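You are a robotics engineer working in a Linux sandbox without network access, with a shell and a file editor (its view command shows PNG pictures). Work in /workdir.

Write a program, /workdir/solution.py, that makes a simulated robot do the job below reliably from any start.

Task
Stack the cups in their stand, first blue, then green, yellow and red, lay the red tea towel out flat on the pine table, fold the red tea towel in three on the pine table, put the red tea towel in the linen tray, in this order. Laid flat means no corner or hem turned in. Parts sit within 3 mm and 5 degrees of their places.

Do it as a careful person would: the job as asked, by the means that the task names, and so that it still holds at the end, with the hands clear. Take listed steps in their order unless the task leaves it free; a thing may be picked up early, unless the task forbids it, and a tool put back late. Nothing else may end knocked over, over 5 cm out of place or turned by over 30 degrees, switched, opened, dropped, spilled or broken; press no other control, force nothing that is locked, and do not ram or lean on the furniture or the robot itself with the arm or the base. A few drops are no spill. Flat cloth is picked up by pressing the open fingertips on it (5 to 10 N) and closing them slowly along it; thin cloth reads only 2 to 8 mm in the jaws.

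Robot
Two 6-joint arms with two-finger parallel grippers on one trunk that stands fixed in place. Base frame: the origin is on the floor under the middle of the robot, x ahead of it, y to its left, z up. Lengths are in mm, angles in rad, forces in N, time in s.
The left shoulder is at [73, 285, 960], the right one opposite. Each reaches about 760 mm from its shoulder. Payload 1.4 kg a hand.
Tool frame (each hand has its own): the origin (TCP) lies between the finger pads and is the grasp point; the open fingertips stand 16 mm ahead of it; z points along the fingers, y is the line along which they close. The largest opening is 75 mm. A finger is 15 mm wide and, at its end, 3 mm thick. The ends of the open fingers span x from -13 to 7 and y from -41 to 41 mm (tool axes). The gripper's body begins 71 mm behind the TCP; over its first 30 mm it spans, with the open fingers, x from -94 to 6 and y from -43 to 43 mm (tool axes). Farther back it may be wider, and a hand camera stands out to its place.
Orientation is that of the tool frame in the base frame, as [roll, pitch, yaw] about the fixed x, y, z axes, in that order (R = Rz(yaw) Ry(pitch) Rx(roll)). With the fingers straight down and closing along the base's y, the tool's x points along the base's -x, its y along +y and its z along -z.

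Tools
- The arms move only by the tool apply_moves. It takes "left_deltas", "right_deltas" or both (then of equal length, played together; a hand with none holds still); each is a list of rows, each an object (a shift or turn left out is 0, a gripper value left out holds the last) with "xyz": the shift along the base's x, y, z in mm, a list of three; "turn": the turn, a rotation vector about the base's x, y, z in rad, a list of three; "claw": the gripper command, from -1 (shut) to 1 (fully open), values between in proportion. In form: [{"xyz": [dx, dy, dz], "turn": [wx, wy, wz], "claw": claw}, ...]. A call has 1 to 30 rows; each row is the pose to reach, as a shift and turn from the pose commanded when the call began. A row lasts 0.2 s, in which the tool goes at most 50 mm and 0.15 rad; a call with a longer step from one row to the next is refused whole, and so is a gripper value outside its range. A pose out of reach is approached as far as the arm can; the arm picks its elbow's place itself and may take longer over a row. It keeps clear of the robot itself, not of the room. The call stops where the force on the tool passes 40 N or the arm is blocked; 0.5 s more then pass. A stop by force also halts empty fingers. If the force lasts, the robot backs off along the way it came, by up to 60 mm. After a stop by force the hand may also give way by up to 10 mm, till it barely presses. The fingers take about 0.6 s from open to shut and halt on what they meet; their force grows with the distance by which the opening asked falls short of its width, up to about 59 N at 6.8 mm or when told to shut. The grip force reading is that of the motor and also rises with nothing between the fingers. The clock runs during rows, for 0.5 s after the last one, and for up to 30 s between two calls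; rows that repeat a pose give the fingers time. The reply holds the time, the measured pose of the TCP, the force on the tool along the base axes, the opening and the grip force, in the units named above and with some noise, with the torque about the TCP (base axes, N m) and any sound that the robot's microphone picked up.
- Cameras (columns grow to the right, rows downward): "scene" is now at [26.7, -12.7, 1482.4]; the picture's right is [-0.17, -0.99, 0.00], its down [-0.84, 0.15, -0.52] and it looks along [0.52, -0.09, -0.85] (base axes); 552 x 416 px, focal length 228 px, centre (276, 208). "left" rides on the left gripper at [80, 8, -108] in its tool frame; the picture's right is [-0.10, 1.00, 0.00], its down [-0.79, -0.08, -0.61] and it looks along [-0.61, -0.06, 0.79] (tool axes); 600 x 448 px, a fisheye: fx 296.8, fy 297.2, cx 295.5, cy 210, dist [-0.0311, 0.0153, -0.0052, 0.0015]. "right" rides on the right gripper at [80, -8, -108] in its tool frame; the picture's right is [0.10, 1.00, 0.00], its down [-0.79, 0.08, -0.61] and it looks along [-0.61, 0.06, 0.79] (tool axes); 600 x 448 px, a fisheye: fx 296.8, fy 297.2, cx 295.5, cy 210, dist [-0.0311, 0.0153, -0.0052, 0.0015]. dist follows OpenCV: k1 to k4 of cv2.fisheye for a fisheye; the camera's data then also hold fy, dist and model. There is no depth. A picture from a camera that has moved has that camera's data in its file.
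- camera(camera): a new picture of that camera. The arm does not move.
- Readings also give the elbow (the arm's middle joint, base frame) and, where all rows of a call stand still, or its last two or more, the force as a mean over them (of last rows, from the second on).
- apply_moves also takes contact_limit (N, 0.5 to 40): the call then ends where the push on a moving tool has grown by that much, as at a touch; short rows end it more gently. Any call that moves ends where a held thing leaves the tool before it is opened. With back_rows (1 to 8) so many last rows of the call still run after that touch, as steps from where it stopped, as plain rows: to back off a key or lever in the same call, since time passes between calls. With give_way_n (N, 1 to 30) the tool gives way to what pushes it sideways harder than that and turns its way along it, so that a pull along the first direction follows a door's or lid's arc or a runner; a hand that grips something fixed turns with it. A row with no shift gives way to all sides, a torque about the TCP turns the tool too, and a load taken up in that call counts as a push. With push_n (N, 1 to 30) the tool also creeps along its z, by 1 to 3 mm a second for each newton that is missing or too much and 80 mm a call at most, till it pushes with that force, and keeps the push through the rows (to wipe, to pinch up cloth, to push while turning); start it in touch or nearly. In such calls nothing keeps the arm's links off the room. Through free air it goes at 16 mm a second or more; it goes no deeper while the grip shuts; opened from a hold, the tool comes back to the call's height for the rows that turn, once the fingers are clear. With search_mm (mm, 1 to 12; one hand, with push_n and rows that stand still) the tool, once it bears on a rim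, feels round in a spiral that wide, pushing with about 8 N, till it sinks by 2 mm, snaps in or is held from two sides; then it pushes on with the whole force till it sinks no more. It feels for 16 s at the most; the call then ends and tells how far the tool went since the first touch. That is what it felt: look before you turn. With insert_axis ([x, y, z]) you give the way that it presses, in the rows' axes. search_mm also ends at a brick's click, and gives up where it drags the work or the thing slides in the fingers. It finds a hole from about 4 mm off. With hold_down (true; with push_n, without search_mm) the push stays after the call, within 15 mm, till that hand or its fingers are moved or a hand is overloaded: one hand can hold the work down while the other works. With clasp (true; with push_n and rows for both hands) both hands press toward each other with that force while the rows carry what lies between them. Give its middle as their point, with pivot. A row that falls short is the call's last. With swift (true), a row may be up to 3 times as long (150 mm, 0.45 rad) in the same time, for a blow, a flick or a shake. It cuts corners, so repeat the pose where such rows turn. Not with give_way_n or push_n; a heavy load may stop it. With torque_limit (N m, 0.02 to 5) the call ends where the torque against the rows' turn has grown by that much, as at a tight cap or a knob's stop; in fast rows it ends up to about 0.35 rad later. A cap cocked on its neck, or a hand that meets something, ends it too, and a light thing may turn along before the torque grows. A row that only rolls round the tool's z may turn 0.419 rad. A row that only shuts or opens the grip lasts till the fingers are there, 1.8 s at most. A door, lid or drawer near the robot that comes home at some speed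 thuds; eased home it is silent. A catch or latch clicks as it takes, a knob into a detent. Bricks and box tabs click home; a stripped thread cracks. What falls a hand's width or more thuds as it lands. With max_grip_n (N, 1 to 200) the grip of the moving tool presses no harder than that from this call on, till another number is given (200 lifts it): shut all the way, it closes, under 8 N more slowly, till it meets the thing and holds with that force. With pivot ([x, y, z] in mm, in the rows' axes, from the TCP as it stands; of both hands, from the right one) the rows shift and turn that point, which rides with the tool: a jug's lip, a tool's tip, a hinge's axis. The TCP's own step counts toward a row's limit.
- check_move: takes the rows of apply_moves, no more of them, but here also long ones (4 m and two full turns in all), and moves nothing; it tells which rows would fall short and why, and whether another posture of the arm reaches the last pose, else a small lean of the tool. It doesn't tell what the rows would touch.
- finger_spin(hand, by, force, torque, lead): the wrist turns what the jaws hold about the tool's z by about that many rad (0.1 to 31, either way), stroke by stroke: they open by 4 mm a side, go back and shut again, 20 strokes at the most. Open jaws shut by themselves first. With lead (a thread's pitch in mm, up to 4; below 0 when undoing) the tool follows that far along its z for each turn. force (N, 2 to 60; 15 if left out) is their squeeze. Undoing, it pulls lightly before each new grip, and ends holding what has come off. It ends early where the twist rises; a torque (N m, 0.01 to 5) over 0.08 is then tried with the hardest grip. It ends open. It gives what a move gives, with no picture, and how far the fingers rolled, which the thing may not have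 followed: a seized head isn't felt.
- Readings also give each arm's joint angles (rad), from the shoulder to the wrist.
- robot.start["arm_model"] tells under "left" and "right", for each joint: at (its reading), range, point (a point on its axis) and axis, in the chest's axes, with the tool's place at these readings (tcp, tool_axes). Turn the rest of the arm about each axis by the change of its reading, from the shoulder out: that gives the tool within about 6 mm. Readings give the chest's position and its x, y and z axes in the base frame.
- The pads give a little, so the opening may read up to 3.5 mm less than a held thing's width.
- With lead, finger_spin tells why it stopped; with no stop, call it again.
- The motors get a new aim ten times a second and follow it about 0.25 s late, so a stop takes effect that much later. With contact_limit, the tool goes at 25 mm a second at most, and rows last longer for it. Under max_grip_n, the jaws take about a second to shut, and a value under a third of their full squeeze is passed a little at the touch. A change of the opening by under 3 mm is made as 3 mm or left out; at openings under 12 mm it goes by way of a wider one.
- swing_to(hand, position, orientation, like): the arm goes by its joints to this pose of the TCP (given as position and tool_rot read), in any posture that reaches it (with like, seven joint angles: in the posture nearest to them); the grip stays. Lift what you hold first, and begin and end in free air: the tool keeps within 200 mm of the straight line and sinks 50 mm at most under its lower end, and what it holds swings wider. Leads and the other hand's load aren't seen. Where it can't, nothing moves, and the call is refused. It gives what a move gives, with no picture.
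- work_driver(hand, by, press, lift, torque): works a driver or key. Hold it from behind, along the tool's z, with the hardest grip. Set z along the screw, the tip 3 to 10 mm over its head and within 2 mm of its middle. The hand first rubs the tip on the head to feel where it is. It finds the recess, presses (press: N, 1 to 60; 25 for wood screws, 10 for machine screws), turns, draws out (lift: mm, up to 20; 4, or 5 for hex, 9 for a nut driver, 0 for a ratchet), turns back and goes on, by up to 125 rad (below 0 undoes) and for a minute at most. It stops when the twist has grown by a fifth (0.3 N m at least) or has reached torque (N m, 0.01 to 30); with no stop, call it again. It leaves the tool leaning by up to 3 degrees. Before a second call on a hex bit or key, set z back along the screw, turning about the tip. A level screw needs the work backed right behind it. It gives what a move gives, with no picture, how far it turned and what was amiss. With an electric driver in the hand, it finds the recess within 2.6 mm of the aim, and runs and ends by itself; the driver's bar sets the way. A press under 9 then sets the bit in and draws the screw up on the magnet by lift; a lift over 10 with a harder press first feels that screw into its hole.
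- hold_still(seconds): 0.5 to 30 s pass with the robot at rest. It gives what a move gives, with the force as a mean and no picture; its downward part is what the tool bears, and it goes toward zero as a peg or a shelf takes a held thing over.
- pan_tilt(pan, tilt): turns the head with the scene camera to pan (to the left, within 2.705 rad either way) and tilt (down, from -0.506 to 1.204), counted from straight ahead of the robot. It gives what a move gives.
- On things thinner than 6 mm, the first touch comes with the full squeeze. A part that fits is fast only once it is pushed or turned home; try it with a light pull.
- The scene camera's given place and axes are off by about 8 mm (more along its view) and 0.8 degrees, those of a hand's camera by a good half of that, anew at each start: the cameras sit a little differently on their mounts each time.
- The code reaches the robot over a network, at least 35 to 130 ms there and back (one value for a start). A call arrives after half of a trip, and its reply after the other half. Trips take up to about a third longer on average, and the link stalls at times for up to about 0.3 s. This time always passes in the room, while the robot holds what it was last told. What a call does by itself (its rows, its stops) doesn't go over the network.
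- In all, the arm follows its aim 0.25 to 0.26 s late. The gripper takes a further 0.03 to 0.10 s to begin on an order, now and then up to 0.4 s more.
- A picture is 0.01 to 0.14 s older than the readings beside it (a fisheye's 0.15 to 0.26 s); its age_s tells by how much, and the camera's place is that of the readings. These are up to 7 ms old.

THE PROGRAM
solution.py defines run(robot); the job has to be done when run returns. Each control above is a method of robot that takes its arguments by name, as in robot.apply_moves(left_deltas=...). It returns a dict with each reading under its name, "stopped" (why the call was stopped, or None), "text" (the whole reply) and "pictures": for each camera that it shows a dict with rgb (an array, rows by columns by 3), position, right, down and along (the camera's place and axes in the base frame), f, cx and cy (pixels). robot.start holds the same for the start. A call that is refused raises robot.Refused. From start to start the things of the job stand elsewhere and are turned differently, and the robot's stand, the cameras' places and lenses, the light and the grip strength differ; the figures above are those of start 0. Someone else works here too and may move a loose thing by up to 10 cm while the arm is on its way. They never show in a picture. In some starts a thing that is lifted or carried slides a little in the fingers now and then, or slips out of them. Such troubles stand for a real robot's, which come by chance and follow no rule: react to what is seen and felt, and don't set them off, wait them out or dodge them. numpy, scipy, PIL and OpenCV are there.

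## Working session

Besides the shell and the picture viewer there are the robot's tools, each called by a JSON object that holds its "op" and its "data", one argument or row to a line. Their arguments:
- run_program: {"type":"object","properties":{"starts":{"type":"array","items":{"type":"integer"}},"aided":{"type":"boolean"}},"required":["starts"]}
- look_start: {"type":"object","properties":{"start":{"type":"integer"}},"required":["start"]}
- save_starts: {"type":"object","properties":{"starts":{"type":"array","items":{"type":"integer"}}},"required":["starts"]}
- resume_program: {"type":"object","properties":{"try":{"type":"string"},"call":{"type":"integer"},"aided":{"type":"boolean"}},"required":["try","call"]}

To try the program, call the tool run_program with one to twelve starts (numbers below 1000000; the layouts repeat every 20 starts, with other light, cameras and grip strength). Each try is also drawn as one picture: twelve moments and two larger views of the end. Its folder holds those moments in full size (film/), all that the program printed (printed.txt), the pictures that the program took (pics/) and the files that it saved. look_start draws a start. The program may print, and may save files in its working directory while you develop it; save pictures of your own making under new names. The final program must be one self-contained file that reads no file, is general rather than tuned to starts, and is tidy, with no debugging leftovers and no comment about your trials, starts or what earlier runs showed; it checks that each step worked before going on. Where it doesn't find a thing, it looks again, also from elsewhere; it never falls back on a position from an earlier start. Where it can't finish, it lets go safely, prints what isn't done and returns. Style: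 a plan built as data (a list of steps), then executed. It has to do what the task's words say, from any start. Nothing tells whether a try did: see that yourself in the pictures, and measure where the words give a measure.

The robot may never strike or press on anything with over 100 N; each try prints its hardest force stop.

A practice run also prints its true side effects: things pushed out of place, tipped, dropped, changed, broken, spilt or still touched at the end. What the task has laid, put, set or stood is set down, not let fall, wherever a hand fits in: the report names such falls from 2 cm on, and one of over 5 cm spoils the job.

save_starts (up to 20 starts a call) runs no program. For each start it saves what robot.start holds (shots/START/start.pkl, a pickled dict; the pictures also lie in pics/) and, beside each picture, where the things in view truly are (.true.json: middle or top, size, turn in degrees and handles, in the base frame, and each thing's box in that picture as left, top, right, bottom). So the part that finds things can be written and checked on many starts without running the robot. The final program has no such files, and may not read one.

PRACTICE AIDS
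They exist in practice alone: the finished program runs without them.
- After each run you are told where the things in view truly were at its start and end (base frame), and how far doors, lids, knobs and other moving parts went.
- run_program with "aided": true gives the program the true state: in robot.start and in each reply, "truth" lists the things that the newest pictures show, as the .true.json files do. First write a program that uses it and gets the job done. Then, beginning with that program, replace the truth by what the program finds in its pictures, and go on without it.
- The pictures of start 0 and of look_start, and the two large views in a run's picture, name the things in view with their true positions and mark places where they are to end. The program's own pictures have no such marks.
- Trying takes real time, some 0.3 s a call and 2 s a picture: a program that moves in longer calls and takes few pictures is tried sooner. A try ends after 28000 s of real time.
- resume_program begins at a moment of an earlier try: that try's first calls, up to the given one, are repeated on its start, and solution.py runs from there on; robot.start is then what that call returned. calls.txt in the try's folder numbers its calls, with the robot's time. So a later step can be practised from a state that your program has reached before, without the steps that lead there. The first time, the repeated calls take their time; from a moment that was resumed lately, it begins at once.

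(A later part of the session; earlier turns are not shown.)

```bash
cd /workdir; cat src/c_calibration.py
```

```text
# ---------------------------------------------------------------- table and calibration

TABLE_Z, TABLE_HALF, TABLE_SLAB = 740.0, np.array([251.0, 513.0]), 16.0
WRIST_PLAY = np.array([0, 0, 0, 0, 0.007, 0])


@dataclass
class Slab:
    """A rectangle lying level: the table, the draining board or the tray."""
    centre: np.ndarray
    yaw: float
    half: np.ndarray
    top: float

    def local(self, points):
        return ((np.asarray(points, float) - at_height(self.centre, 0)) @ rot_z(self.yaw))[..., :2]

    def world(self, points, z=None):
        points = np.asarray(points, float)
        flat = np.concatenate([points, np.zeros(points.shape[:-1] + (1,))], -1)
        return flat @ rot_z(self.yaw).T + at_height(self.centre, self.top if z is None else z)

    def outside(self, points):
        """Signed level distance of points from the rim; negative within it."""
        over = np.abs(self.local(points)) - self.half
        return length(np.maximum(over, 0)) + np.minimum(over.max(-1), 0)

    def rim(self, step, trim=10.0):
        """Local points along the four sides, and the outward direction at each."""
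        points, outward = [], []
        for axis in (0, 1):
            along = np.arange(trim - self.half[1 - axis], self.half[1 - axis] - trim, step)
            for sign in (1, -1):
                normal = np.eye(2)[axis] * sign
                points.append(normal * self.half + along[:, None] * np.eye(2)[1 - axis])
                outward.append(np.tile(normal, (len(along), 1)))
        return np.vstack(points), np.vstack(outward)

    def grid(self, step, inset=0.0):
        spans = [np.arange(inset - h, h - inset + 0.01, step) for h in self.half]
        return self.world(np.stack(np.meshgrid(*spans, indexing="ij"), -1))


def best_rectangle(view, image, centre, span, half, z, yaws, step=4.0):
    """The rectangle of the given size whose rim shows the strongest steps in the image."""
    size = np.round(np.asarray(half) / step).astype(int)
    best = (-np.inf, None)
    for yaw in yaws:
        area = Slab(centre, yaw, np.asarray(span, float), z)
        grid = area.grid(step)
        plan = view.look(image, grid)
        seen = ndimage.minimum_filter(view.look(view.clear, grid), 3)
        score = 0
        for axis in (0, 1):
            steps = np.minimum(length(np.gradient(plan, axis=axis)), 0.1) * seen
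            lines = ndimage.uniform_filter1d(steps, 2 * size[1 - axis], 1 - axis, mode="constant")
            lines = ndimage.maximum_filter1d(lines, 3, axis) + lines
            score = score + np.roll(lines, size[axis], axis) + np.roll(lines, -size[axis], axis)
        inner = np.s_[size[0]:-size[0], size[1]:-size[1]]
        index = np.unravel_index(score[inner].argmax(), score[inner].shape)
        if score[inner][index] > best[0]:
            best = (score[inner][index], Slab(grid[inner][index][:2], yaw, np.asarray(half, float), z))
    return best[1]


def wood_tint(views, table):
    """How far a camera's colours are off, judged by the pine top; none if that is washed out."""
    grid = table.grid(15.0, 40.0).reshape(-1, 3)
    chroma = np.vstack([v.look(v.raw_chroma, grid[v.sees(grid)]) for v in views])
    bright = np.vstack([v.look(v.rgb, grid[v.sees(grid)]) for v in views]).max(1)
    if np.mean(bright >= 250) > 0.5:
        return np.zeros(2, np.float32)
    chroma = chroma[bright < 250]
    middle = np.median(chroma, 0)
    for radius in (0.25, 0.15):
        middle = np.median(chroma[length(chroma - middle) < max(radius, np.percentile(length(chroma - middle), 30))], 0)
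    return (middle - WOOD_CHROMA).astype(np.float32)


def table_edges(view, table, reach):
    """Points of the table's rim in this view: table-local place, height, pixel found, normal."""
    local, outward = table.rim(10.0)
    outward = np.c_[outward, np.zeros(len(local))] @ rot_z(table.yaw).T
    points = table.world(local)
    facing = ((view.position - points) * outward).sum(1) > 0
    points[facing, 2] -= TABLE_SLAB
    pixels, normals = view.normals(points, np.stack([np.cross(UP, outward), outward], 1))
    grid = table.grid(15.0, 40.0).reshape(-1, 3)
    warmth = view.raw_chroma.sum(2)
    wood = np.median(view.look(warmth, grid[view.sees(grid)])) if view.sees(grid).any() else 0.0
    offsets = np.arange(-reach, reach + 0.1, 0.25 if reach < 6 else 1.0)
    probes = pixels[:, None] + offsets[:, None] * normals[:, None]
    width = (1.0 if reach < 6 else 2.5) * normals[:, None]
    warmth = blur(np.minimum(warmth, wood + 0.1), 0.7)
    drop = sample(warmth, probes - width) - sample(warmth, probes + width)
    drop *= (sample(view.clear, probes - 3 * width) > 0.99) * (sample(view.clear, probes + 3 * width) > 0.99)
    offset, strength = strongest_step(drop, offsets)
    keep = (strength > 0.05) & view.sees(points)
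    return local[keep], points[keep, 2], (pixels + offset[:, None] * normals)[keep], normals[keep]


def shared_points(views, table):
    """Rays to the same spots in pairs of views, matched in plan views of the table."""
    grid = Slab(table.centre, 0.0, table.half + 50, TABLE_Z + 10).grid(1.5)
    sift = cv2.SIFT_create(contrastThreshold=0.016, edgeThreshold=5)
    spots = []
    for view in views:
        plan = view.look(view.light, grid)
        plan = np.clip((plan - blur(plan, 12)) * 200 + 128, 0, 255).astype(np.uint8)
        usable = ndimage.minimum_filter(view.look(view.clear, grid), 9) > 0.99
        usable &= length(grid - view.position) < 2.3 * (view.position[2] - TABLE_Z)
        keys = [cv2.KeyPoint(*place, size, 0.0, 0.0, octave) for place, size, octave in
                sorted({(k.pt, k.size, k.octave) for k in sift.detect(plan, usable.astype(np.uint8))})]
        if len(keys) > 10:
            keys, looks = sift.compute(plan, keys)
            spots.append((view, sample(grid.astype(np.float32), np.array([k.pt for k in keys])), looks))
    pairs = []
    for (a, here, looks_a), (b, there, looks_b) in combinations(spots, 2):
        unlike = np.where(cdist(here, there) < 90, cdist(looks_a, looks_b), 1e4)
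        best, two = unlike.argmin(1), np.partition(unlike, 1, 1)
        good = (two[:, 0] < np.minimum(0.75 * two[:, 1], 280)) & (unlike.argmin(0)[best] == np.arange(len(here)))
        if good.sum() >= 4:
            pairs.append((a, unit(here[good] - a.position) @ a.axes, b, unit(there[best[good]] - b.position) @ b.axes))
    return pairs


def ray_gaps(a, rays_a, b, rays_b):
    """By how much pairs of rays miss each other over the table, in pixels."""
    slope_a, slope_b = (rays / rays[:, 2:] for rays in (rays_a @ a.axes.T, rays_b @ b.axes.T))
    gap = (a.position + slope_a * (TABLE_Z - a.position[2])) - (b.position + slope_b * (TABLE_Z - b.position[2]))
    drift = slope_a - slope_b
    height = np.clip(-(gap * drift).sum(1) / (drift * drift).sum(1), -25, 90)
    pixel = np.hypot(*[length(slope) ** 1.5 * (v.position[2] - TABLE_Z) / v.focal[0] for v, slope in ((a, slope_a), (b, slope_b))])
    return (gap + height[:, None] * drift)[:, :2] / pixel[:, None]


class Calibration:
    """Joint offsets and displacement of both arms, errors of the camera mounts, and colour casts."""
    SCENE_SPREAD = np.r_[4.0, 4.0, 8.0, deg([0.45, 0.45, 0.45])]
    ARM_SPREAD = np.r_[3.0, 3.0, 6.0, deg([0.3, 0.3, 0.3]), deg([0.4, 0.6, 1.0, 3.0, 2.5, 3.0]), 3.0, 3.0, 5.0]
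    POSTURE = np.array([0.0, 0.1, 1.75, 1.0, 0.0, 0.0])

    def __init__(self):
        self.mount = {name: np.zeros(6) for name in ("scene",) + HANDS}
        self.joints = {hand: np.zeros(6) for hand in HANDS}
        self.shift = {hand: np.zeros(3) for hand in HANDS}
        self.tint = {name: np.zeros(2, np.float32) for name in self.mount}

    def pose(self, hand, q):
        """World pose of the tool at joint readings; the hand's weight takes up the wrist's play."""
        position, axes = forward(hand, q + self.joints[hand] - WRIST_PLAY * np.tanh(q / 0.08))
        return position + self.shift[hand], axes

    def readings(self, hand, pose):
        q = inverse(hand, pose[0] - self.shift[hand], pose[1]) - self.joints[hand]
        return q + WRIST_PLAY * np.tanh(q / 0.08)

    def place(self, view):
        """Sets the world pose of a view's camera."""
        position, axes = view.given
        position, axes = position + axes @ self.mount[view.name][:3], axes @ rot(self.mount[view.name][3:])
        if view.name in HANDS:
            view.tool = self.pose(view.name, view.q)
            turn = view.tool[1] @ view.read_tool[1].T
            position, axes = view.tool[0] + turn @ (position - view.read_tool[0]), turn @ axes
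        view.position, view.axes = position, axes

    def finish(self, view):
        self.place(view)
        view.chroma, view.scores = view.raw_chroma - self.tint[view.name], {}
        if view.name in HANDS:
            view.mask_gripper(*view.tool)
        return view

    def solve(self, views, table):
        """Adjusts everything, the table's place too, till all views agree on the table's rim.

        Returns the share of rim points that agree within a pixel, for each camera."""
        tips = {}
        for hand in HANDS:
            own = [v for v in views if v.name == hand]
            tips[hand] = own[0], finger_tip_pixels(own)
        spread = np.r_[self.SCENE_SPREAD, self.ARM_SPREAD, self.ARM_SPREAD, 40, 40, 0.1]
        first = np.r_[table.centre, table.yaw]
        pairs = shared_points(views, table)

        def apply(scaled):
            values = scaled * spread
            self.mount["scene"] = values[:6]
            for hand, part in zip(HANDS, values[6:36].reshape(2, 15)):
                self.mount[hand], self.joints[hand] = part[:6], part[6:12]
                self.shift[hand] = (part[12:] + forward(hand, self.POSTURE)[0]
                                    - forward(hand, self.POSTURE + part[6:12])[0])
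            table.centre, table.yaw = first[:2] + values[36:38], first[2] + values[38]
            for view in views:
                self.place(view)

        def misses(edges):
            return [((v.project(table.world(local, 0.0) + z[:, None] * UP) - pixels) * normals).sum(1)
                    for v, (local, z, pixels, normals) in zip(views, edges)]

        def residuals(scaled, edges, scale):
            apply(scaled)
            parts = [scaled]
            for miss in misses(edges):
                parts.append(0.5 * np.sign(miss) * np.sqrt(np.log1p((miss / scale) ** 2)))
            for pair in pairs:
                gaps = ray_gaps(*pair) / (0.5 * scale)
                square = (gaps * gaps).sum(1, keepdims=True) + 1e-9
                parts.append((gaps * np.sqrt(np.log1p(square) / square)).ravel())
            for view, pixels in tips.values():
                if pixels is not None:
                    position, axes = view.tool
                    ends = position + (FINGER_TIP * [[1, 1, 1], [1, -1, 1]]) @ axes.T
                    parts.append((view.project(ends) - pixels).ravel() / 0.5)
            return np.concatenate(parts)

        scaled = np.zeros(len(spread))
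        for scale in (20.0, 8.0, 3.0):
            scaled = least_squares(residuals, scaled, args=([], scale), max_nfev=6).x
        apply(scaled)
        for reach in (14, 8, 4, 3):
            edges = [table_edges(v, table, reach if v.fisheye else min(reach, 8)) for v in views]
            scaled = least_squares(residuals, scaled, args=(edges, max(reach / 5, 0.8)), max_nfev=6).x
            apply(scaled)
        agree = {}
        for name in self.mount:
            own = [v for v in views if v.name == name]
            self.tint[name] = wood_tint(own, table)
            miss = np.concatenate([m for v, m in zip(views, misses(edges)) if v.name == name])
            agree[name] = np.sum(np.abs(miss) < 1.0) / max(len(miss), 60)
        for view in views:
            self.finish(view)
        return agree
```

```bash
cd /workdir; cat src/d_things.py
```

```text
# ---------------------------------------------------------------- cups, stand, board and tray

CUP_CHROMA = {"blue": (-0.29, -0.5), "green": (-0.63, 0.63), "yellow": (0.3, 1.6), "red": (1.1, 0.25)}
NEUTRAL_CHROMA = np.array([0.12, 0.25])
CUP_RADIUS, CUP_HEIGHT, CUP_PITCH, HANDLE_TUBE = 27.0, 46.0, 39.0, 2.7
HANDLE_LINE = np.array([[r, 0, z] for r, z in ((29, 38.5), (33, 38.5), (37, 38.2), (41, 36.5), (43.5, 33), (44.3, 29),
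                                               (44.3, 25), (43.5, 21.5), (41, 18.3), (37, 16.8), (33, 16.5), (29, 16.5))])
STAND_RADIUS, STAND_FLOOR, STAND_HEIGHT, WIRE_RADIUS = 40.0, 6.0, 151.0, 2.0
WIRE_PROFILE = ((6.0, 32.0), (135.0, 32.0), (151.0, 36.5))
BOARD_HALF, BOARD_TOP = np.array([95.0, 90.0]), TABLE_Z + 8
TRAY_HALF, TRAY_FLOOR, TRAY_TOP = np.array([175.0, 100.0]), TABLE_Z + 6, TABLE_Z + 35


def rings(profile, count=48):
    """Points on a surface of revolution given as (radius, height) pairs."""
    angles = np.linspace(0, 2 * np.pi, count, endpoint=False)
    return np.vstack([np.c_[r * np.cos(angles), r * np.sin(angles), np.full(count, z)] for r, z in profile])


CUP_BODY = rings(((21.5, 0), (22.8, 1.3), (26, 7), (26.6, 8.5), (26.6, 45), (25.7, 46)))
CUP_MOUTH = rings(((24.3, 45.2),))
HANDLE_TURNS = deg(np.arange(0, 360, 2))
STAND_DISC = rings(((39.5, 0), (40, 1), (40, 4), (38, 6)))
TRAY_HULL = np.vstack([rings(((12, 2), (12, 34)), 16) + corner for corner in box((163, -163), (88, -88), [0])])


def wire_points(heights):
    """Points of the stand's four wires at the given heights, in the stand's axes."""
    radii = np.interp(heights, *np.transpose(WIRE_PROFILE))
    return np.array([heading(np.pi / 4 + k * np.pi / 2) * radii[:, None] + UP * heights[:, None] for k in range(4)])


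@dataclass
class Body:
    """A cup or the stand: the middle of its foot and its axes. A cup's x points to its handle,
    the stand's x to a gap between two wires. match is the share of its outline that was seen."""
    position: np.ndarray
    axes: np.ndarray = field(default_factory=lambda: np.eye(3))
    match: float = 0.0

    def world(self, points):
        return self.position + np.asarray(points, float) @ self.axes.T

    def local(self, points):
        return (points - self.position) @ self.axes

    @property
    def yaw(self):
        return bearing(self.axes[:, 0])

    @property
    def tilt(self):
        return float(np.arccos(np.clip(self.axes[2, 2], -1, 1)))


def colour_score(view, colour):
    """Per pixel, from 0 to 1: how much it looks like the glaze of that cup."""
    if colour not in view.scores:
        target = np.array(CUP_CHROMA[colour]) - NEUTRAL_CHROMA
        along, across = np.moveaxis((view.chroma - NEUTRAL_CHROMA) @ np.array([target, [target[1], -target[0]]]).T, 2, 0)
        view.scores[colour] = ramp((along - np.abs(across)) / (target @ target), 0.1, 0.7)
    return view.scores[colour]


def redness(view):
    return view.chroma[..., 0] - view.chroma[..., 1]


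def warmth(view):
    """Per pixel, 0 on grey things and 1 on the pine top or anything more colourful."""
    if "warmth" not in view.scores:
        grid = Slab(np.array([500.0, 0.0]), 0.0, np.array([200.0, 450.0]), TABLE_Z).grid(12.0)
        strength = length(view.chroma - [0.03, 0.06]).astype(np.float32)
        seen = view.look(strength, grid[view.sees(grid)])
        wood = np.clip(np.median(seen), 0.2, 0.45) if len(seen) > 50 else 0.37
        view.scores["warmth"] = ramp(strength / wood, 0.3, 0.95)
    return view.scores["warmth"]


def plan_of(views, image_of, grid, heights):
    """Plan view of the table: at each cell the least score over the heights, averaged over the views."""
    total, weight = 0, 1e-3
    for view in views:
        layers = [np.dstack([grid[..., :2], np.full(grid.shape[:2], z)]) for z in heights]
        seen = np.all([view.sees(layer) for layer in layers], 0) * unit(view.position - grid)[..., 2] ** 2
        total = total + seen * np.min([view.look(image_of(view), layer) for layer in layers], 0)
        weight = weight + seen
    return total / weight, weight > 0.05


def find_spot(plan, grid, inner, gap, outer):
    """The cell where a disc of high scores stands out most from the ring round it, and by how much."""
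    step = length(grid[1, 0] - grid[0, 0])
    span = np.arange(-int(outer / step), int(outer / step) + 1) * step
    radius = np.hypot(*np.meshgrid(span, span))
    disc, ring = radius <= inner, (radius >= gap) & (radius <= outer)
    contrast = cv2.filter2D(plan.astype(np.float32), -1, (disc / disc.sum() - ring / ring.sum()).astype(np.float32))
    index = np.unravel_index(contrast.argmax(), contrast.shape)
    return grid[index], float(contrast[index])


def outline(view, points, count):
    """Evenly spaced world points on the outline of a convex body, their pixels and outward normals."""
    pixels = view.project(points)
    order = cv2.convexHull(pixels.astype(np.float32), returnPoints=False).ravel()
    order = np.r_[order, order[0]]
    sides = np.diff(pixels[order], axis=0)
    way = np.r_[0, np.cumsum(length(sides))]
    spots = (np.arange(count) + 0.5) * way[-1] / count
    found = np.array([np.interp(spots, way, points[order, k]) for k in range(3)]).T
    tangents = unit(sides[np.searchsorted(way, spots) - 1])
    return found, view.project(found), np.c_[tangents[:, 1], -tangents[:, 0]]


def probe(pixels, normals, reach):
    offsets = np.arange(-reach, reach + 0.1, 0.25)
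    return offsets, pixels[:, None] + offsets[:, None] * normals[:, None]


def outline_marks(view, image, clear, points, reach, least=0.25, count=72):
    """Where the image drops across a convex body's outline: world points, pixels found, normals."""
    found, pixels, normals = outline(view, points, count)
    offsets, probes = probe(pixels, normals, reach)
    width = (1.2 + reach / 8) * normals[:, None]
    drop = sample(image, probes - width) - sample(image, probes + width)
    drop *= (sample(clear, probes - width) > 0.99) * (sample(clear, probes + width) > 0.99)
    offset, strength = strongest_step(drop, offsets)
    keep = (strength > least) & (sample(clear, pixels) > 0.99)
    return found[keep], (pixels + offset[:, None] * normals)[keep], normals[keep], (sample(clear, pixels) > 0.99).sum()


def fit_body(prior, spread, views, marks_of, reaches=(7.0, 4.0, 2.0, 1.5), pivot=None):
    """Moves a body till its model agrees with the marks found in the views.

    spread holds the prior's uncertainty along and about the body's own axes; reaches are in mm."""
    pivot = np.zeros(3) if pivot is None else pivot

    def moved(scaled):
        change = scaled * spread
        turn = rot(change[3:])
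        return Body(prior.world(change[:3] + pivot - turn @ pivot), prior.axes @ turn)

    def misses(scaled, marks):
        body = moved(scaled)
        return np.concatenate([((v.project(body.world(points)) - pixels) * normals).sum(1)
                               for v, (points, pixels, normals) in zip(views, marks)])

    def residuals(scaled, marks, scale):
        miss = misses(scaled, marks)
        return np.r_[scaled, 0.7 * np.sign(miss) * np.sqrt(np.log1p((miss / scale) ** 2))]

    scaled = np.zeros(6)
    for reach in reaches:
        body, marks, possible = moved(scaled), [], 0
        for view in views:
            size = view.focal[0] / length(body.position - view.position)
            points, pixels, normals, count = marks_of(view, body, max(2.0, reach * size))
            marks.append((body.local(points), pixels, normals))
            possible += count
        scaled = least_squares(residuals, scaled, args=(marks, max(0.7, reach / 3)), max_nfev=8).x
    body = moved(scaled)
    body.match = float((np.abs(misses(scaled, marks)) < max(1.5, 1.2 * size)).sum() / max(possible, 30))
    return body


def likeness(view, colour):
    """Per pixel, rising towards the colour of that cup; its steps show on any background."""
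    if (colour, "like") not in view.scores:
        view.scores[colour, "like"] = -length(view.chroma - CUP_CHROMA[colour]).astype(np.float32)
    return view.scores[colour, "like"]


def cup_marks(colour):
    """Marks on a cup's outline and on the edge of its shaded inside."""
    def marks(view, cup, reach):
        outer = outline_marks(view, likeness(view, colour), view.clear, cup.world(CUP_BODY), reach, 0.1, 48)
        if unit(view.position - cup.world(CUP_HEIGHT * UP)) @ cup.axes[:, 2] < 0.15:
            return outer
        inner = outline_marks(view, -view.light, view.clear, cup.world(CUP_MOUTH), min(reach, 5.0), 0.1)
        return [np.vstack(pair) for pair in zip(outer[:3], inner[:3])] + [outer[3] + inner[3]]
    return marks


def shift_to_mouth(cup, colour, view, doubt):
    """The cup moved level to where its mouth fits the picture best."""
    span = np.arange(-doubt, doubt + 0.1, 1.0)
    shifts = np.dstack(np.meshgrid(span, span, 0.0)).reshape(-1, 1, 3)

    def on_ring(image, radius):
        return view.look(image, cup.world(rings(((radius, CUP_HEIGHT),), 32)) + shifts)

    glaze, like = colour_score(view, colour), likeness(view, colour)
    step = np.clip(on_ring(view.light, 25.5) - on_ring(view.light, 21.5), -0.1, 0.3)
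    step += 0.5 * np.clip(on_ring(like, 25.0) - on_ring(like, 30.0), -0.1, 0.3) + 0.2 * on_ring(glaze, 21.5)
    best = (step * on_ring(view.clear, 25.0)).mean(1).argmax()
    return Body(cup.position + shifts[best, 0], cup.axes)


def handle_scores(cup, colour, view):
    """For each turn of the cup, how well its handle would lie on a thin strip in the picture."""
    size = view.focal[0] / length(cup.position - view.position)
    line = np.array([HANDLE_LINE[1:-1] @ rot_z(turn).T for turn in HANDLE_TURNS])
    points = cup.world(line).reshape(-1, 3)
    tangents = (np.gradient(line, axis=1) @ cup.axes.T).reshape(-1, 3)
    pixels, normals = view.normals(points, np.stack([unit(tangents), unit(tangents)], 1))
    aside = (HANDLE_TUBE * size * 1.3 + 1.5) * normals
    like = blur(likeness(view, colour), 0.4 + 0.6 * size)
    middle, left, right = (sample(like, pixels + side * aside, -9) for side in (0, 1, -1))
    ridge = np.clip(middle - (left + right) / 2 - 0.25 * np.abs(left - right), -0.05, 0.3)
    shown = sample(view.clear * ~view.cover(cup.world(CUP_BODY), int(1 + size)), pixels)
    before = view.look(view.clear * view.cover(cup.world(CUP_BODY)) * ~view.cover(cup.world(CUP_MOUTH), 2), points)
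    before *= (points - cup.position) @ cup.axes[:, :2] @ cup.local(view.position)[:2] > 0
    return ((shown + 0.5 * before) * (ridge - 0.03)).reshape(line.shape[:2]).mean(1) * min(size, 2.0)


def turn_to_handle(cup, scores):
    best = ndimage.gaussian_filter1d(scores, 1.5, mode="wrap").argmax()
    return Body(cup.position, cup.axes @ rot_z(HANDLE_TURNS[best]), cup.match)


def fit_cup(cup, colour, view, doubt=10.0, rise=3.0, tilt=0.06):
    """A cup's pose in one view, searched round the given one; its turn is kept."""
    cup = shift_to_mouth(cup, colour, view, doubt)
    spread = np.r_[4.0, 4.0, rise, tilt, tilt, 1e-4]
    return fit_body(cup, spread, [view], cup_marks(colour), (3.0, 2.0, 1.5), CUP_HEIGHT * UP)


def find_cup(colour, views, table):
    """A cup anywhere on the table, or None."""
    grid = table.grid(4.0, -30.0)
    plan, _ = plan_of(views, lambda view: colour_score(view, colour), grid, TABLE_Z + np.array([36, 48]))
    spot, contrast = find_spot(plan, grid, 24, 38, 52)
    if contrast < 0.15:
        return None
    rough = Body(at_height(spot, TABLE_Z + 3))
    views = [v for v in views if v.fisheye and v.sees(rough.world(CUP_BODY)).mean() > 0.8]
    fits = [(v, fit_cup(rough, colour, v, 14.0)) for v in views]
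    fits = [(v, cup) for v, cup in fits if cup.match > 0.4]
    if not fits:
        return rough
    weights = [length(v.position - rough.position) ** -4 for v, _ in fits]
    mouth = np.average([cup.world(CUP_HEIGHT * UP) for _, cup in fits], 0, weights)
    axis = unit(np.average([cup.axes[:, 2] for _, cup in fits], 0, weights))
    cup = Body(mouth - CUP_HEIGHT * axis, rot(np.cross(UP, axis)), max(cup.match for _, cup in fits))
    return turn_to_handle(cup, sum(handle_scores(fit, colour, v) for v, fit in fits))


def thin_things(view):
    """Per pixel, from 0 to 1: how much it stands out from the broad background, as a wire does."""
    if "thin" not in view.scores:
        off = np.log(view.rgb + np.float32(8)) - np.log(cv2.medianBlur(view.rgb, 25) + np.float32(8))
        off = blur(off, 0.7)
        contrast = np.abs(off.mean(2)) + 1.5 * np.abs(off[..., 0] - off[..., 2])
        view.scores["thin"] = ramp(cv2.morphologyEx(contrast, cv2.MORPH_CLOSE, np.ones((1, 3))), 0.05, 0.3)
    return view.scores["thin"]


def wire_scores(view, stands, clear):
    """For each candidate pose of the stand, how well its wires lie on thin things in the picture."""
    wires = wire_points(np.arange(18.0, STAND_HEIGHT, 5.0)).reshape(-1, 3)
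    points = np.array([stand.world(wires) for stand in stands])
    aside = unit(np.cross(stands[0].position - view.position, UP))
    pixel = length(stands[0].position - view.position) / view.focal[0]
    thin = thin_things(view)
    on = np.mean([view.look(thin, points + share * WIRE_RADIUS * aside) for share in (-0.6, 0, 0.6)], 0)
    off = np.minimum(*[view.look(thin, points + side * (WIRE_RADIUS + 2 * pixel) * aside) for side in (1, -1)])
    return ((on - off) * view.look(clear, points)).mean(1)


def clear_of(view, hidden):
    """1 where a picture shows neither the hand nor any of the convex point sets."""
    clear = view.clear.copy()
    for points in hidden:
        clear[view.cover(points, 3)] = 0
    return clear


def fit_wires(stand, views, hidden, shifts, turns):
    """The stand moved by the best of the shifts (in its own axes) and turns."""
    changes = list(product(shifts, turns))
    stands = [Body(stand.world(shift), stand.axes @ rot_z(turn)) for shift, turn in changes]
    scores = sum(wire_scores(view, stands, clear_of(view, hidden)) for view in views) / len(views)
    weights = np.exp((scores - scores.max()) / 0.006)
    best = stands[scores.argmax()]
    weights *= [abs(wrap(other.yaw - best.yaw)) < 0.15 for other in stands]
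    turn = np.average([wrap(other.yaw - best.yaw) for other in stands], 0, weights)
    return Body(np.average([other.position for other in stands], 0, weights), best.axes @ rot_z(turn), scores.max())


def fit_disc(stand, views, hidden, doubt):
    """The stand's place by the rim of its grey disc."""
    def marks(view, body, reach):
        return outline_marks(view, 1 - warmth(view), clear_of(view, hidden), body.world(STAND_DISC), reach)

    level = Body(at_height(stand.position, TABLE_Z), rot_z(stand.yaw))
    return fit_body(level, np.r_[doubt, doubt, 2.0, 1e-4, 1e-4, 1e-4], views, marks, (2.5 * doubt, doubt, 3.0, 2.0))


def find_stand(views, table, hidden=()):
    """The stand, by its grey disc, anywhere on the table; None if it is not seen."""
    grid = table.grid(3.0, 8.0)
    plan, seen = plan_of(views, lambda view: 1 - warmth(view), grid, [TABLE_Z + STAND_FLOOR])
    spot, contrast = find_spot(plan * seen, grid, 38, 45, 60)
    stand = Body(at_height(spot, TABLE_Z))
    views = [v for v in views if v.fisheye and v.sees(stand.world(STAND_DISC)).mean() > 0.7]
    if contrast < 0.15 or not views:
        return None
    views = sorted(views, key=lambda view: length(view.position - stand.position))[:5]
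    fits = [fit_disc(stand, [view], hidden, 6.0) for view in views]
    turns = deg(np.arange(0, 90, 1.5))
    scores = sum(wire_scores(view, [Body(fit.position, rot_z(turn)) for turn in turns], clear_of(view, hidden))
                 for view, fit in zip(views, fits))
    turn = turns[ndimage.gaussian_filter1d(scores, 1.5, mode="wrap").argmax()]
    return Body(np.median([fit.position for fit in fits], 0), rot_z(turn), np.median([fit.match for fit in fits]))


def find_slab(view, image, table, half, top):
    """The board or the tray: the rectangle of its size that the image fills best."""
    grid = table.grid(4.0, -40.0)
    plan = view.look(image, np.dstack([grid[..., :2], np.full(grid.shape[:2], top)])) * (table.outside(grid) < -6)
    span = np.arange(-55, 56) * 4.0
    cells = np.dstack(np.meshgrid(span, span, 0.0, indexing="ij"))
    best = (-np.inf, None)
    for yaw in deg(np.arange(-90, 90, 2)):
        outside = Slab(np.zeros(2), yaw, half, top).outside(cells)
        inner, ring = (outside < 0) & (outside > -25), (outside > 0) & (outside < 20)
        contrast = cv2.filter2D(plan.astype(np.float32), -1, (inner / inner.sum() - ring / ring.sum()).astype(np.float32))
        index = np.unravel_index(contrast.argmax(), contrast.shape)
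        if contrast[index] > best[0]:
            best = (contrast[index], Slab(grid[index][:2], table.yaw + yaw, half, top))
    return best[1] if best[0] > 0.25 else None


def find_board(view, table):
    return find_slab(view, 1 - warmth(view), table, BOARD_HALF, BOARD_TOP)


def find_tray(view, table, least=0.4):
    """The tray is darker than the pine round it, and brown; None if its outline is not clear."""
    grid = table.grid(8.0, 10.0)
    dark = ramp(np.percentile(view.look(view.light, grid), 60) - view.light, 0.2, 0.55)
    brown = 1 - ramp(length(view.chroma - [0.48, 0.49]), 0.25, 0.4)
    tray = find_slab(view, dark * brown, table, TRAY_HALF, (TRAY_FLOOR + TRAY_TOP) / 2)
    if tray is None:
        return None
    clear = view.clear * (redness(view) < 0.3)

    def marks(view, body, reach):
        return outline_marks(view, -view.light, clear, body.world(TRAY_HULL), reach, 0.15, 120)

    body = Body(at_height(tray.centre, TABLE_Z), rot_z(tray.yaw))
    body = fit_body(body, np.r_[10.0, 10.0, 1e-4, 1e-4, 1e-4, 0.05], [view], marks, (22.0, 14.0, 8.0))
    return Slab(body.position[:2], body.yaw, TRAY_HALF, TRAY_TOP) if body.match > least else None
```

```bash
cd /workdir; cat src/e_room.py src/f_motion.py src/g_worker.py
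```

```text
# ---------------------------------------------------------------- free space

CELL, HEAP_TOP = 4.0, 84.0
MOUNT_FRONT, MOUNT_TOP, ROOM_LEFT = 140.0, 925.0, 660.0
CUP_HULL = np.vstack([rings(((12, 0), (22, 0), (27, 7), (27, 46), (14, 46)), 36), HANDLE_LINE + [2.5, 0, 2.5]])


@lru_cache(maxsize=None)
def hand_points(opening):
    """Points all over the hand, in tool axes."""
    points = np.vstack([lattice(part, 10.0) for part in gripper_parts(opening)])
    return points[np.unique(np.round(points / 5), axis=0, return_index=True)[1]]


def carried(pose, points):
    return pose[0] + points @ pose[1].T


def cloth_mask(view):
    """1 where the picture shows red things, the towel's pale stripes included."""
    if "cloth" not in view.scores:
        red = cv2.morphologyEx((redness(view) > 0.2).astype(np.uint8), cv2.MORPH_OPEN, np.ones((2, 2), np.uint8))
        size = 15 if view.fisheye else 7
        red = cv2.morphologyEx(red, cv2.MORPH_CLOSE, cv2.getStructuringElement(cv2.MORPH_ELLIPSE, (size, size)))
        view.scores["cloth"] = red.astype(np.float32)
    return view.scores["cloth"]


class Room:
    """Where the things on the table are, and the space that they leave for the hands."""

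    def __init__(self, table):
        self.table, self.board, self.tray, self.stand = table, None, None, None
        self.cups = {}
        self.grid = Slab(np.array([450.0, 0.0]), 0.0, np.array([500.0, 850.0]), TABLE_Z).grid(CELL)
        self.heap = np.zeros(self.grid.shape[:2])

    def cells(self, points):
        index = np.round((points[..., :2] - self.grid[0, 0, :2]) / CELL).astype(int)
        return tuple(np.moveaxis(np.clip(index, 0, np.array(self.heap.shape) - 1), -1, 0))

    def floor(self, points):
        """Height of the table, the board or the tray's floor under points."""
        on_board, in_tray = (slab is not None and slab.outside(points) < 0 for slab in (self.board, self.tray))
        return np.where(on_board, BOARD_TOP, np.where(in_tray, TRAY_FLOOR, TABLE_Z))

    def heights(self, without=(), margin=8.0):
        """Map of how high things stand, each widened by the margin."""
        heights = np.where(self.table.outside(self.grid) < 0, self.floor(self.grid), 0.0)
        heights[self.table.local(self.grid)[..., 0] > TABLE_HALF[0] + 10] = 2000
        heights[self.grid[..., 1] > ROOM_LEFT] = 2000
        heights[(self.grid[..., 0] < MOUNT_FRONT) & (np.abs(self.grid[..., 1]) < 400)] = MOUNT_TOP
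        if self.tray and "tray" not in without:
            outside = self.tray.outside(self.grid)
            heights[outside < 6] = np.where(outside > -14, TRAY_TOP, TRAY_FLOOR)[outside < 6]
        if "towel" not in without:
            heights = np.maximum(heights, np.where(self.heap > 0, TABLE_Z + self.heap, 0))
        solids = [cup.world(CUP_HULL) for colour, cup in self.cups.items() if colour not in without]
        if self.stand and "stand" not in without:
            solids.append(self.stand.world(rings([(r, STAND_HEIGHT + 20 * (r < 30)) for r in range(4, 37, 4)], 72)))
        for points in solids:
            np.maximum.at(heights, self.cells(points), points[:, 2])
        reach = int(round(margin / CELL))
        return cv2.dilate(heights, cv2.getStructuringElement(cv2.MORPH_ELLIPSE, (2 * reach + 1,) * 2))

    def clearance(self, heights, points):
        """How far the points stay above everything."""
        return float((points[..., 2] - heights[self.cells(points)]).min())

    def find_heap(self, views):
        """Carves the towel's heap out of the views, as a map of heights."""
        layers = np.arange(4.0, HEAP_TOP, 8.0)
        points = self.grid[None] + layers[:, None, None, None] * UP
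        red = seen = 0
        for view in views:
            clear = view.clear.copy()
            for cup in self.cups.values():
                clear[view.cover(cup.world(CUP_HULL), 4)] = 0
            pixels = view.project(points)
            shown = sample(clear, pixels) > 0.99
            red, seen = red + shown * sample(cloth_mask(view), pixels), seen + shown
        solid = (red > 0.8 * seen) & (seen >= min(2, len(views))) & (self.table.outside(self.grid) < 30)
        heap = (solid * (layers[:, None, None] + 4)).max(0)
        self.heap = heap * largest(ndimage.binary_opening(heap > 0, iterations=2))


def largest(mask):
    """The largest connected part of a mask, its holes filled."""
    labels, count = ndimage.label(mask)
    if not count:
        return mask > 0
    return ndimage.binary_fill_holes(labels == 1 + np.bincount(labels.ravel())[1:].argmax())


# ---------------------------------------------------------------- motion

ROW_SHIFT, ROW_TURN, CALL_ROWS = 48.0, 0.145, 30


def reading(reply, hand):
    return (np.array(reply[hand + "_position"], float),
            Rotation.from_euler("xyz", reply[hand + "_tool_rot"]).as_matrix())


class Arm:
    """One arm's state. Joint angles are as read; poses are in the world."""

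    def __init__(self, hand, reply, calibration):
        self.hand, self.calibration = hand, calibration
        self.aim = reading(reply, hand)
        self.lag = {1: JOINT_FRICTION.copy(), -1: -JOINT_FRICTION}
        self.claw = 1.0
        self.yaw = inverse(hand, *self.aim)[0]
        self.read(reply)
        self.goal = self.q

    def drag(self, motor, play):
        """The arm follows the shoulder's upright joint only once the play in it is used up."""
        self.yaw = np.clip(self.yaw, motor - play, motor + play)

    def read(self, reply):
        self.reading = reading(reply, self.hand)
        self.q = inverse(self.hand, *self.reading)
        self.drag(self.q[0], SHOULDER_PLAY)
        self.q[0] = self.yaw
        self.opening = float(reply[self.hand + "_opening"])
        self.force = np.array(reply[self.hand + "_contact_force"], float)

    def pose_at(self, q):
        return self.calibration.pose(self.hand, q)

    @property
    def pose(self):
        return self.pose_at(self.q)

    def solve(self, pose):
        return self.calibration.readings(self.hand, pose)

    def reaches(self, pose, margin=0.03):
        return joint_margin(self.solve(pose)) > margin

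    def line(self, poses, step):
        """Joint angles along straight lines through the poses, from where the arm was last sent."""
        track, last = [], self.pose_at(self.goal)
        for pose in poses:
            count = max(length(pose[0] - last[0]) / step, length(turn_of(pose[1] @ last[1].T)) * 250 / step)
            track += [self.solve(between(last, pose, t)) for t in np.linspace(0, 1, int(count) + 2)[1:]]
            last = pose
        return track

    def aims(self, track):
        """Joint aims that make the joints follow the track in spite of their friction."""
        aims, at, way = [], self.q.copy(), np.zeros(6)
        lead = inverse(self.hand, *self.aim) - self.q
        for q in track:
            moves = np.abs(q - at) > 0.0006
            way = np.where(moves, np.sign(q - at), way)
            at = np.where(moves, q, at)
            lead = np.where(way > 0, self.lag[1], np.where(way < 0, self.lag[-1], lead))
            aims.append(np.clip(at + lead, JOINT_LOW - [0, 0, 0.1, 0, 0, 0] + 0.004, JOINT_HIGH - 0.004))
        return aims, way

    def learn(self, way):
        """Updates each joint's lag from where it came to rest."""
        lag = inverse(self.hand, *self.aim) - self.q
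        for sign in (1, -1):
            change = np.where(way == sign, np.clip(lag - self.lag[sign], -0.015, 0.015), 0)
            self.lag[sign] = np.clip(self.lag[sign] + change, -0.06, 0.06)
            self.lag[-sign] = self.lag[-sign] + 0.5 * change
        middle = (self.lag[1] + self.lag[-1]) / 2
        half = np.clip((self.lag[1] - self.lag[-1]) / 2, 0.4 * JOINT_FRICTION, 2.2 * JOINT_FRICTION)
        self.lag = {1: middle + half, -1: middle - half}


class Rig:
    """The robot: moves in world poses and takes calibrated pictures."""

    def __init__(self, robot):
        self.robot = robot
        self.calibration = Calibration()
        self.arms = {hand: Arm(hand, robot.start, self.calibration) for hand in HANDS}
        self.stopped = None

    def read(self, reply):
        for arm in self.arms.values():
            arm.read(reply)
        self.stopped = reply["stopped"]

    def look(self, name):
        picture = self.robot.camera(camera=name)["pictures"][name]
        return self.calibration.finish(View(name, picture, self.arms.get(name)))

    def send(self, aims, claws=None, **options):
        """Plays lists of joint aims, one list for each hand that moves. False if it was cut short."""
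        count = max(map(len, aims.values()))
        poses = {h: [self.arms[h].aim] + [forward(h, a[min(i, len(a) - 1)]) for i in range(count)]
                 for h, a in aims.items()}
        rows = []
        for i in range(count):
            parts = max(max(length(p[i + 1][0] - p[i][0]) / ROW_SHIFT,
                            length(turn_of(p[i + 1][1] @ p[i][1].T)) / ROW_TURN) for p in poses.values())
            for share in np.linspace(0, 1, int(parts) + 2)[1:]:
                rows.append({h: (between(p[i], p[i + 1], share),
                                 claws[h][min(i, len(claws[h]) - 1)] if claws and h in claws else None)
                             for h, p in poses.items()})
        for first in range(0, len(rows), CALL_ROWS):
            if not self.call(rows[first:first + CALL_ROWS], options):
                return False
        return True

    def call(self, rows, options):
        deltas = {}
        for hand in rows[0]:
            for row in rows:
                self.arms[hand].drag(inverse(hand, *row[hand][0])[0], JOINT_FRICTION[0])
            position, axes = self.arms[hand].aim
            deltas[hand + "_deltas"] = [
                {"xyz": (pose[0] - position).tolist(), "turn": turn_of(pose[1] @ axes.T).tolist(),
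                 **({} if claw is None else {"claw": float(claw)})} for pose, claw in (row[hand] for row in rows)]
        self.read(self.robot.apply_moves(**deltas, **options))
        short = False
        for hand, (pose, claw) in rows[-1].items():
            arm = self.arms[hand]
            arm.aim, arm.claw = pose, arm.claw if claw is None else claw
            short = short or np.abs(inverse(hand, *pose) - arm.q).max() > 0.2
        if self.stopped or short:
            for hand in rows[0]:
                self.resume(self.arms[hand])
        return not (self.stopped or short)

    def resume(self, arm):
        """After a stop the robot's own aim is unknown: a swing to where the arm is sets it anew."""
        position, axes = arm.reading
        arm.aim, arm.goal = (position, axes), arm.q
        stopped = self.stopped
        try:
            self.read(self.robot.swing_to(hand=arm.hand, position=position.tolist(),
                                          orientation=Rotation.from_matrix(axes).as_euler("xyz").tolist()))
        except self.robot.Refused:
            pass
        self.stopped = stopped

    def follow(self, tracks, claws=None, free=True):
        """Moves along joint tracks; free tells that nothing but friction holds the hands back."""
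        planned = {hand: self.arms[hand].aims(track + track[-1:]) for hand, track in tracks.items()}
        for hand, track in tracks.items():
            self.arms[hand].goal = track[-1]
        done = self.send({hand: aims for hand, (aims, _) in planned.items()}, claws)
        if done and free:
            for hand, (_, way) in planned.items():
                self.arms[hand].learn(way)
        return done

    def move(self, hand, *poses, step=28.0, claw=None, free=True):
        """Straight lines through the poses, step mm a row."""
        return self.follow({hand: self.arms[hand].line(poses, step)}, None if claw is None else {hand: [claw]}, free)

    def settle(self, hand, tolerance=1.2, tries=3):
        """Corrects what friction left between the arm and its goal."""
        arm = self.arms[hand]
        for _ in range(tries):
            (position, axes), (goal, goal_axes) = arm.pose, arm.pose_at(arm.goal)
            if length(position - goal) < tolerance and length(turn_of(axes @ goal_axes.T)) < 0.008 * tolerance:
                return
            self.follow({hand: [arm.goal]})


# ---------------------------------------------------------------- looking round and getting about

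SURVEY = (((300, -330, 1000), 0, 15), ((340, -290, 875), 0, 25), ((330, -300, 1120), 0, 40), ((470, -300, 990), 0, 48),
          ((390, -260, 975), 55, 20), ((370, -380, 975), -50, 15), ((300, -170, 975), 20, 0))
PARK = ((250, -450, 980), -35, 12)
LIMB = 42.0 * np.array([[0, 0, -1], [0.8, 0, -0.6], [-0.8, 0, -0.6], [0, 0.8, -0.6], [0, -0.8, -0.6]])


def sided(hand, position, yaw, lean):
    """A pose given for the right hand, in degrees, or its mirror image for the left."""
    side = 1 if hand == "right" else -1
    return np.array(position, float) * [1, side, 1], tool(side * deg(yaw), deg(lean))


def shifted(pose, shift):
    return pose[0] + shift, pose[1]


def within_limits(q):
    return np.clip(q, JOINT_LOW + 0.04, JOINT_HIGH - 0.04)


def joint_line(hand, start, end):
    way = length(forward(hand, end)[0] - forward(hand, start)[0])
    return list(np.linspace(start, end, int(max(np.abs(end - start).max() / 0.11, way / 36)) + 2)[1:])


class Worker:
    """Keeps track of the room and takes the hands through it."""

    def __init__(self, robot):
        self.rig = Rig(robot)
        self.arms = self.rig.arms
        self.room = None

    def tour(self, hands, poses):
        """Pictures of the hands' cameras from poses that lie above everything on the table."""
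        views = []
        for pose in poses:
            goals = {hand: self.arms[hand].solve(sided(hand, *pose)) for hand in hands}
            self.rig.follow({hand: joint_line(hand, self.arms[hand].goal, within_limits(q)) for hand, q in goals.items()})
            views += [self.rig.look(hand) for hand in hands]
        return views

    def calibrate(self):
        views = self.tour(HANDS, SURVEY + (PARK,))
        self.rig.read(self.rig.robot.pan_tilt(pan=0.0, tilt=1.02))
        scene = self.rig.look("scene")
        table = best_rectangle(scene, scene.features(), np.array([510.0, 0.0]), (420, 720), TABLE_HALF, TABLE_Z,
                               deg(np.arange(-8, 8.1, 1)))
        self.rig.calibration.solve(views + [scene], table)
        self.room = Room(table)
        self.take_stock(views + [scene])

    def take_stock(self, views):
        """Finds all things in the views, of which the last is the scene camera's."""
        room, table = self.room, self.room.table
        room.board, room.tray = find_board(views[-1], table), find_tray(views[-1], table)
        for colour in CUP_CHROMA:
            cup = find_cup(colour, views, table)
            if cup:
                room.cups[colour] = cup
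        room.find_heap(views)
        room.stand = find_stand(views, table, [cup.world(CUP_BODY) for cup in room.cups.values()])

    def check_stock(self, view):
        """Follows the things that may have been moved since they were last seen."""
        room = self.room
        room.tray = find_tray(view, room.table, 0.85) or room.tray

    def body_points(self, hand, q, points):
        """World points of the hand, of what it holds (points, in tool axes) and of the forearm."""
        elbow, wrist, centre = chain(hand, q)[0][2:5] + self.rig.calibration.shift[hand]
        arm = np.vstack([np.linspace(centre, wrist, 4), np.linspace(wrist, elbow, 10)])
        return np.vstack([carried(self.arms[hand].pose_at(q), points), (arm[:, None] + LIMB).reshape(-1, 3)])

    def fits(self, hand, pose, heights, points, gap=4.0, margin=0.07):
        """Whether the hand reaches a pose and has room there."""
        q = self.arms[hand].solve(pose)
        return joint_margin(q) > margin and self.room.clearance(heights, self.body_points(hand, q, points)) > gap

    def route(self, hand, pose, without=(), load=None):
        """Joint track that rises, crosses as low as is clear, and comes down on the pose."""
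        arm = self.arms[hand]
        heights, points = self.room.heights(without, 16.0), hand_points(75.0)
        points = points if load is None else np.vstack([points, load])
        ends = arm.pose_at(arm.goal), pose
        for level in np.arange(min(end[0][2] for end in ends), 1150, 12.0):
            lifts = [[within_limits(arm.solve((at_height(position, z), axes)))
                      for z in np.linspace(position[2], max(position[2], level), int(max(level - position[2], 0) / 24) + 2)]
                     for position, axes in ends]
            across = [lifts[0][-1]] + joint_line(hand, lifts[0][-1], lifts[1][-1])
            fine = np.linspace(across[0], across[-1], 3 * len(across))
            if all(self.room.clearance(heights, self.body_points(hand, q, points)) > 12 for q in fine):
                return lifts[0][1:] + across + lifts[1][::-1]
        raise Failure("no free way for the %s hand" % hand)

    def travel(self, hand, pose, without=(), load=None, claw=None):
        return self.rig.follow({hand: self.route(hand, pose, without, load)}, None if claw is None else {hand: [claw]})

    def grip(self, hand, claw):
        """Works the fingers with the arm at rest; returns the opening."""
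        self.rig.call([{hand: (self.arms[hand].aim, claw)}] * 3, {})
        return self.arms[hand].opening
```

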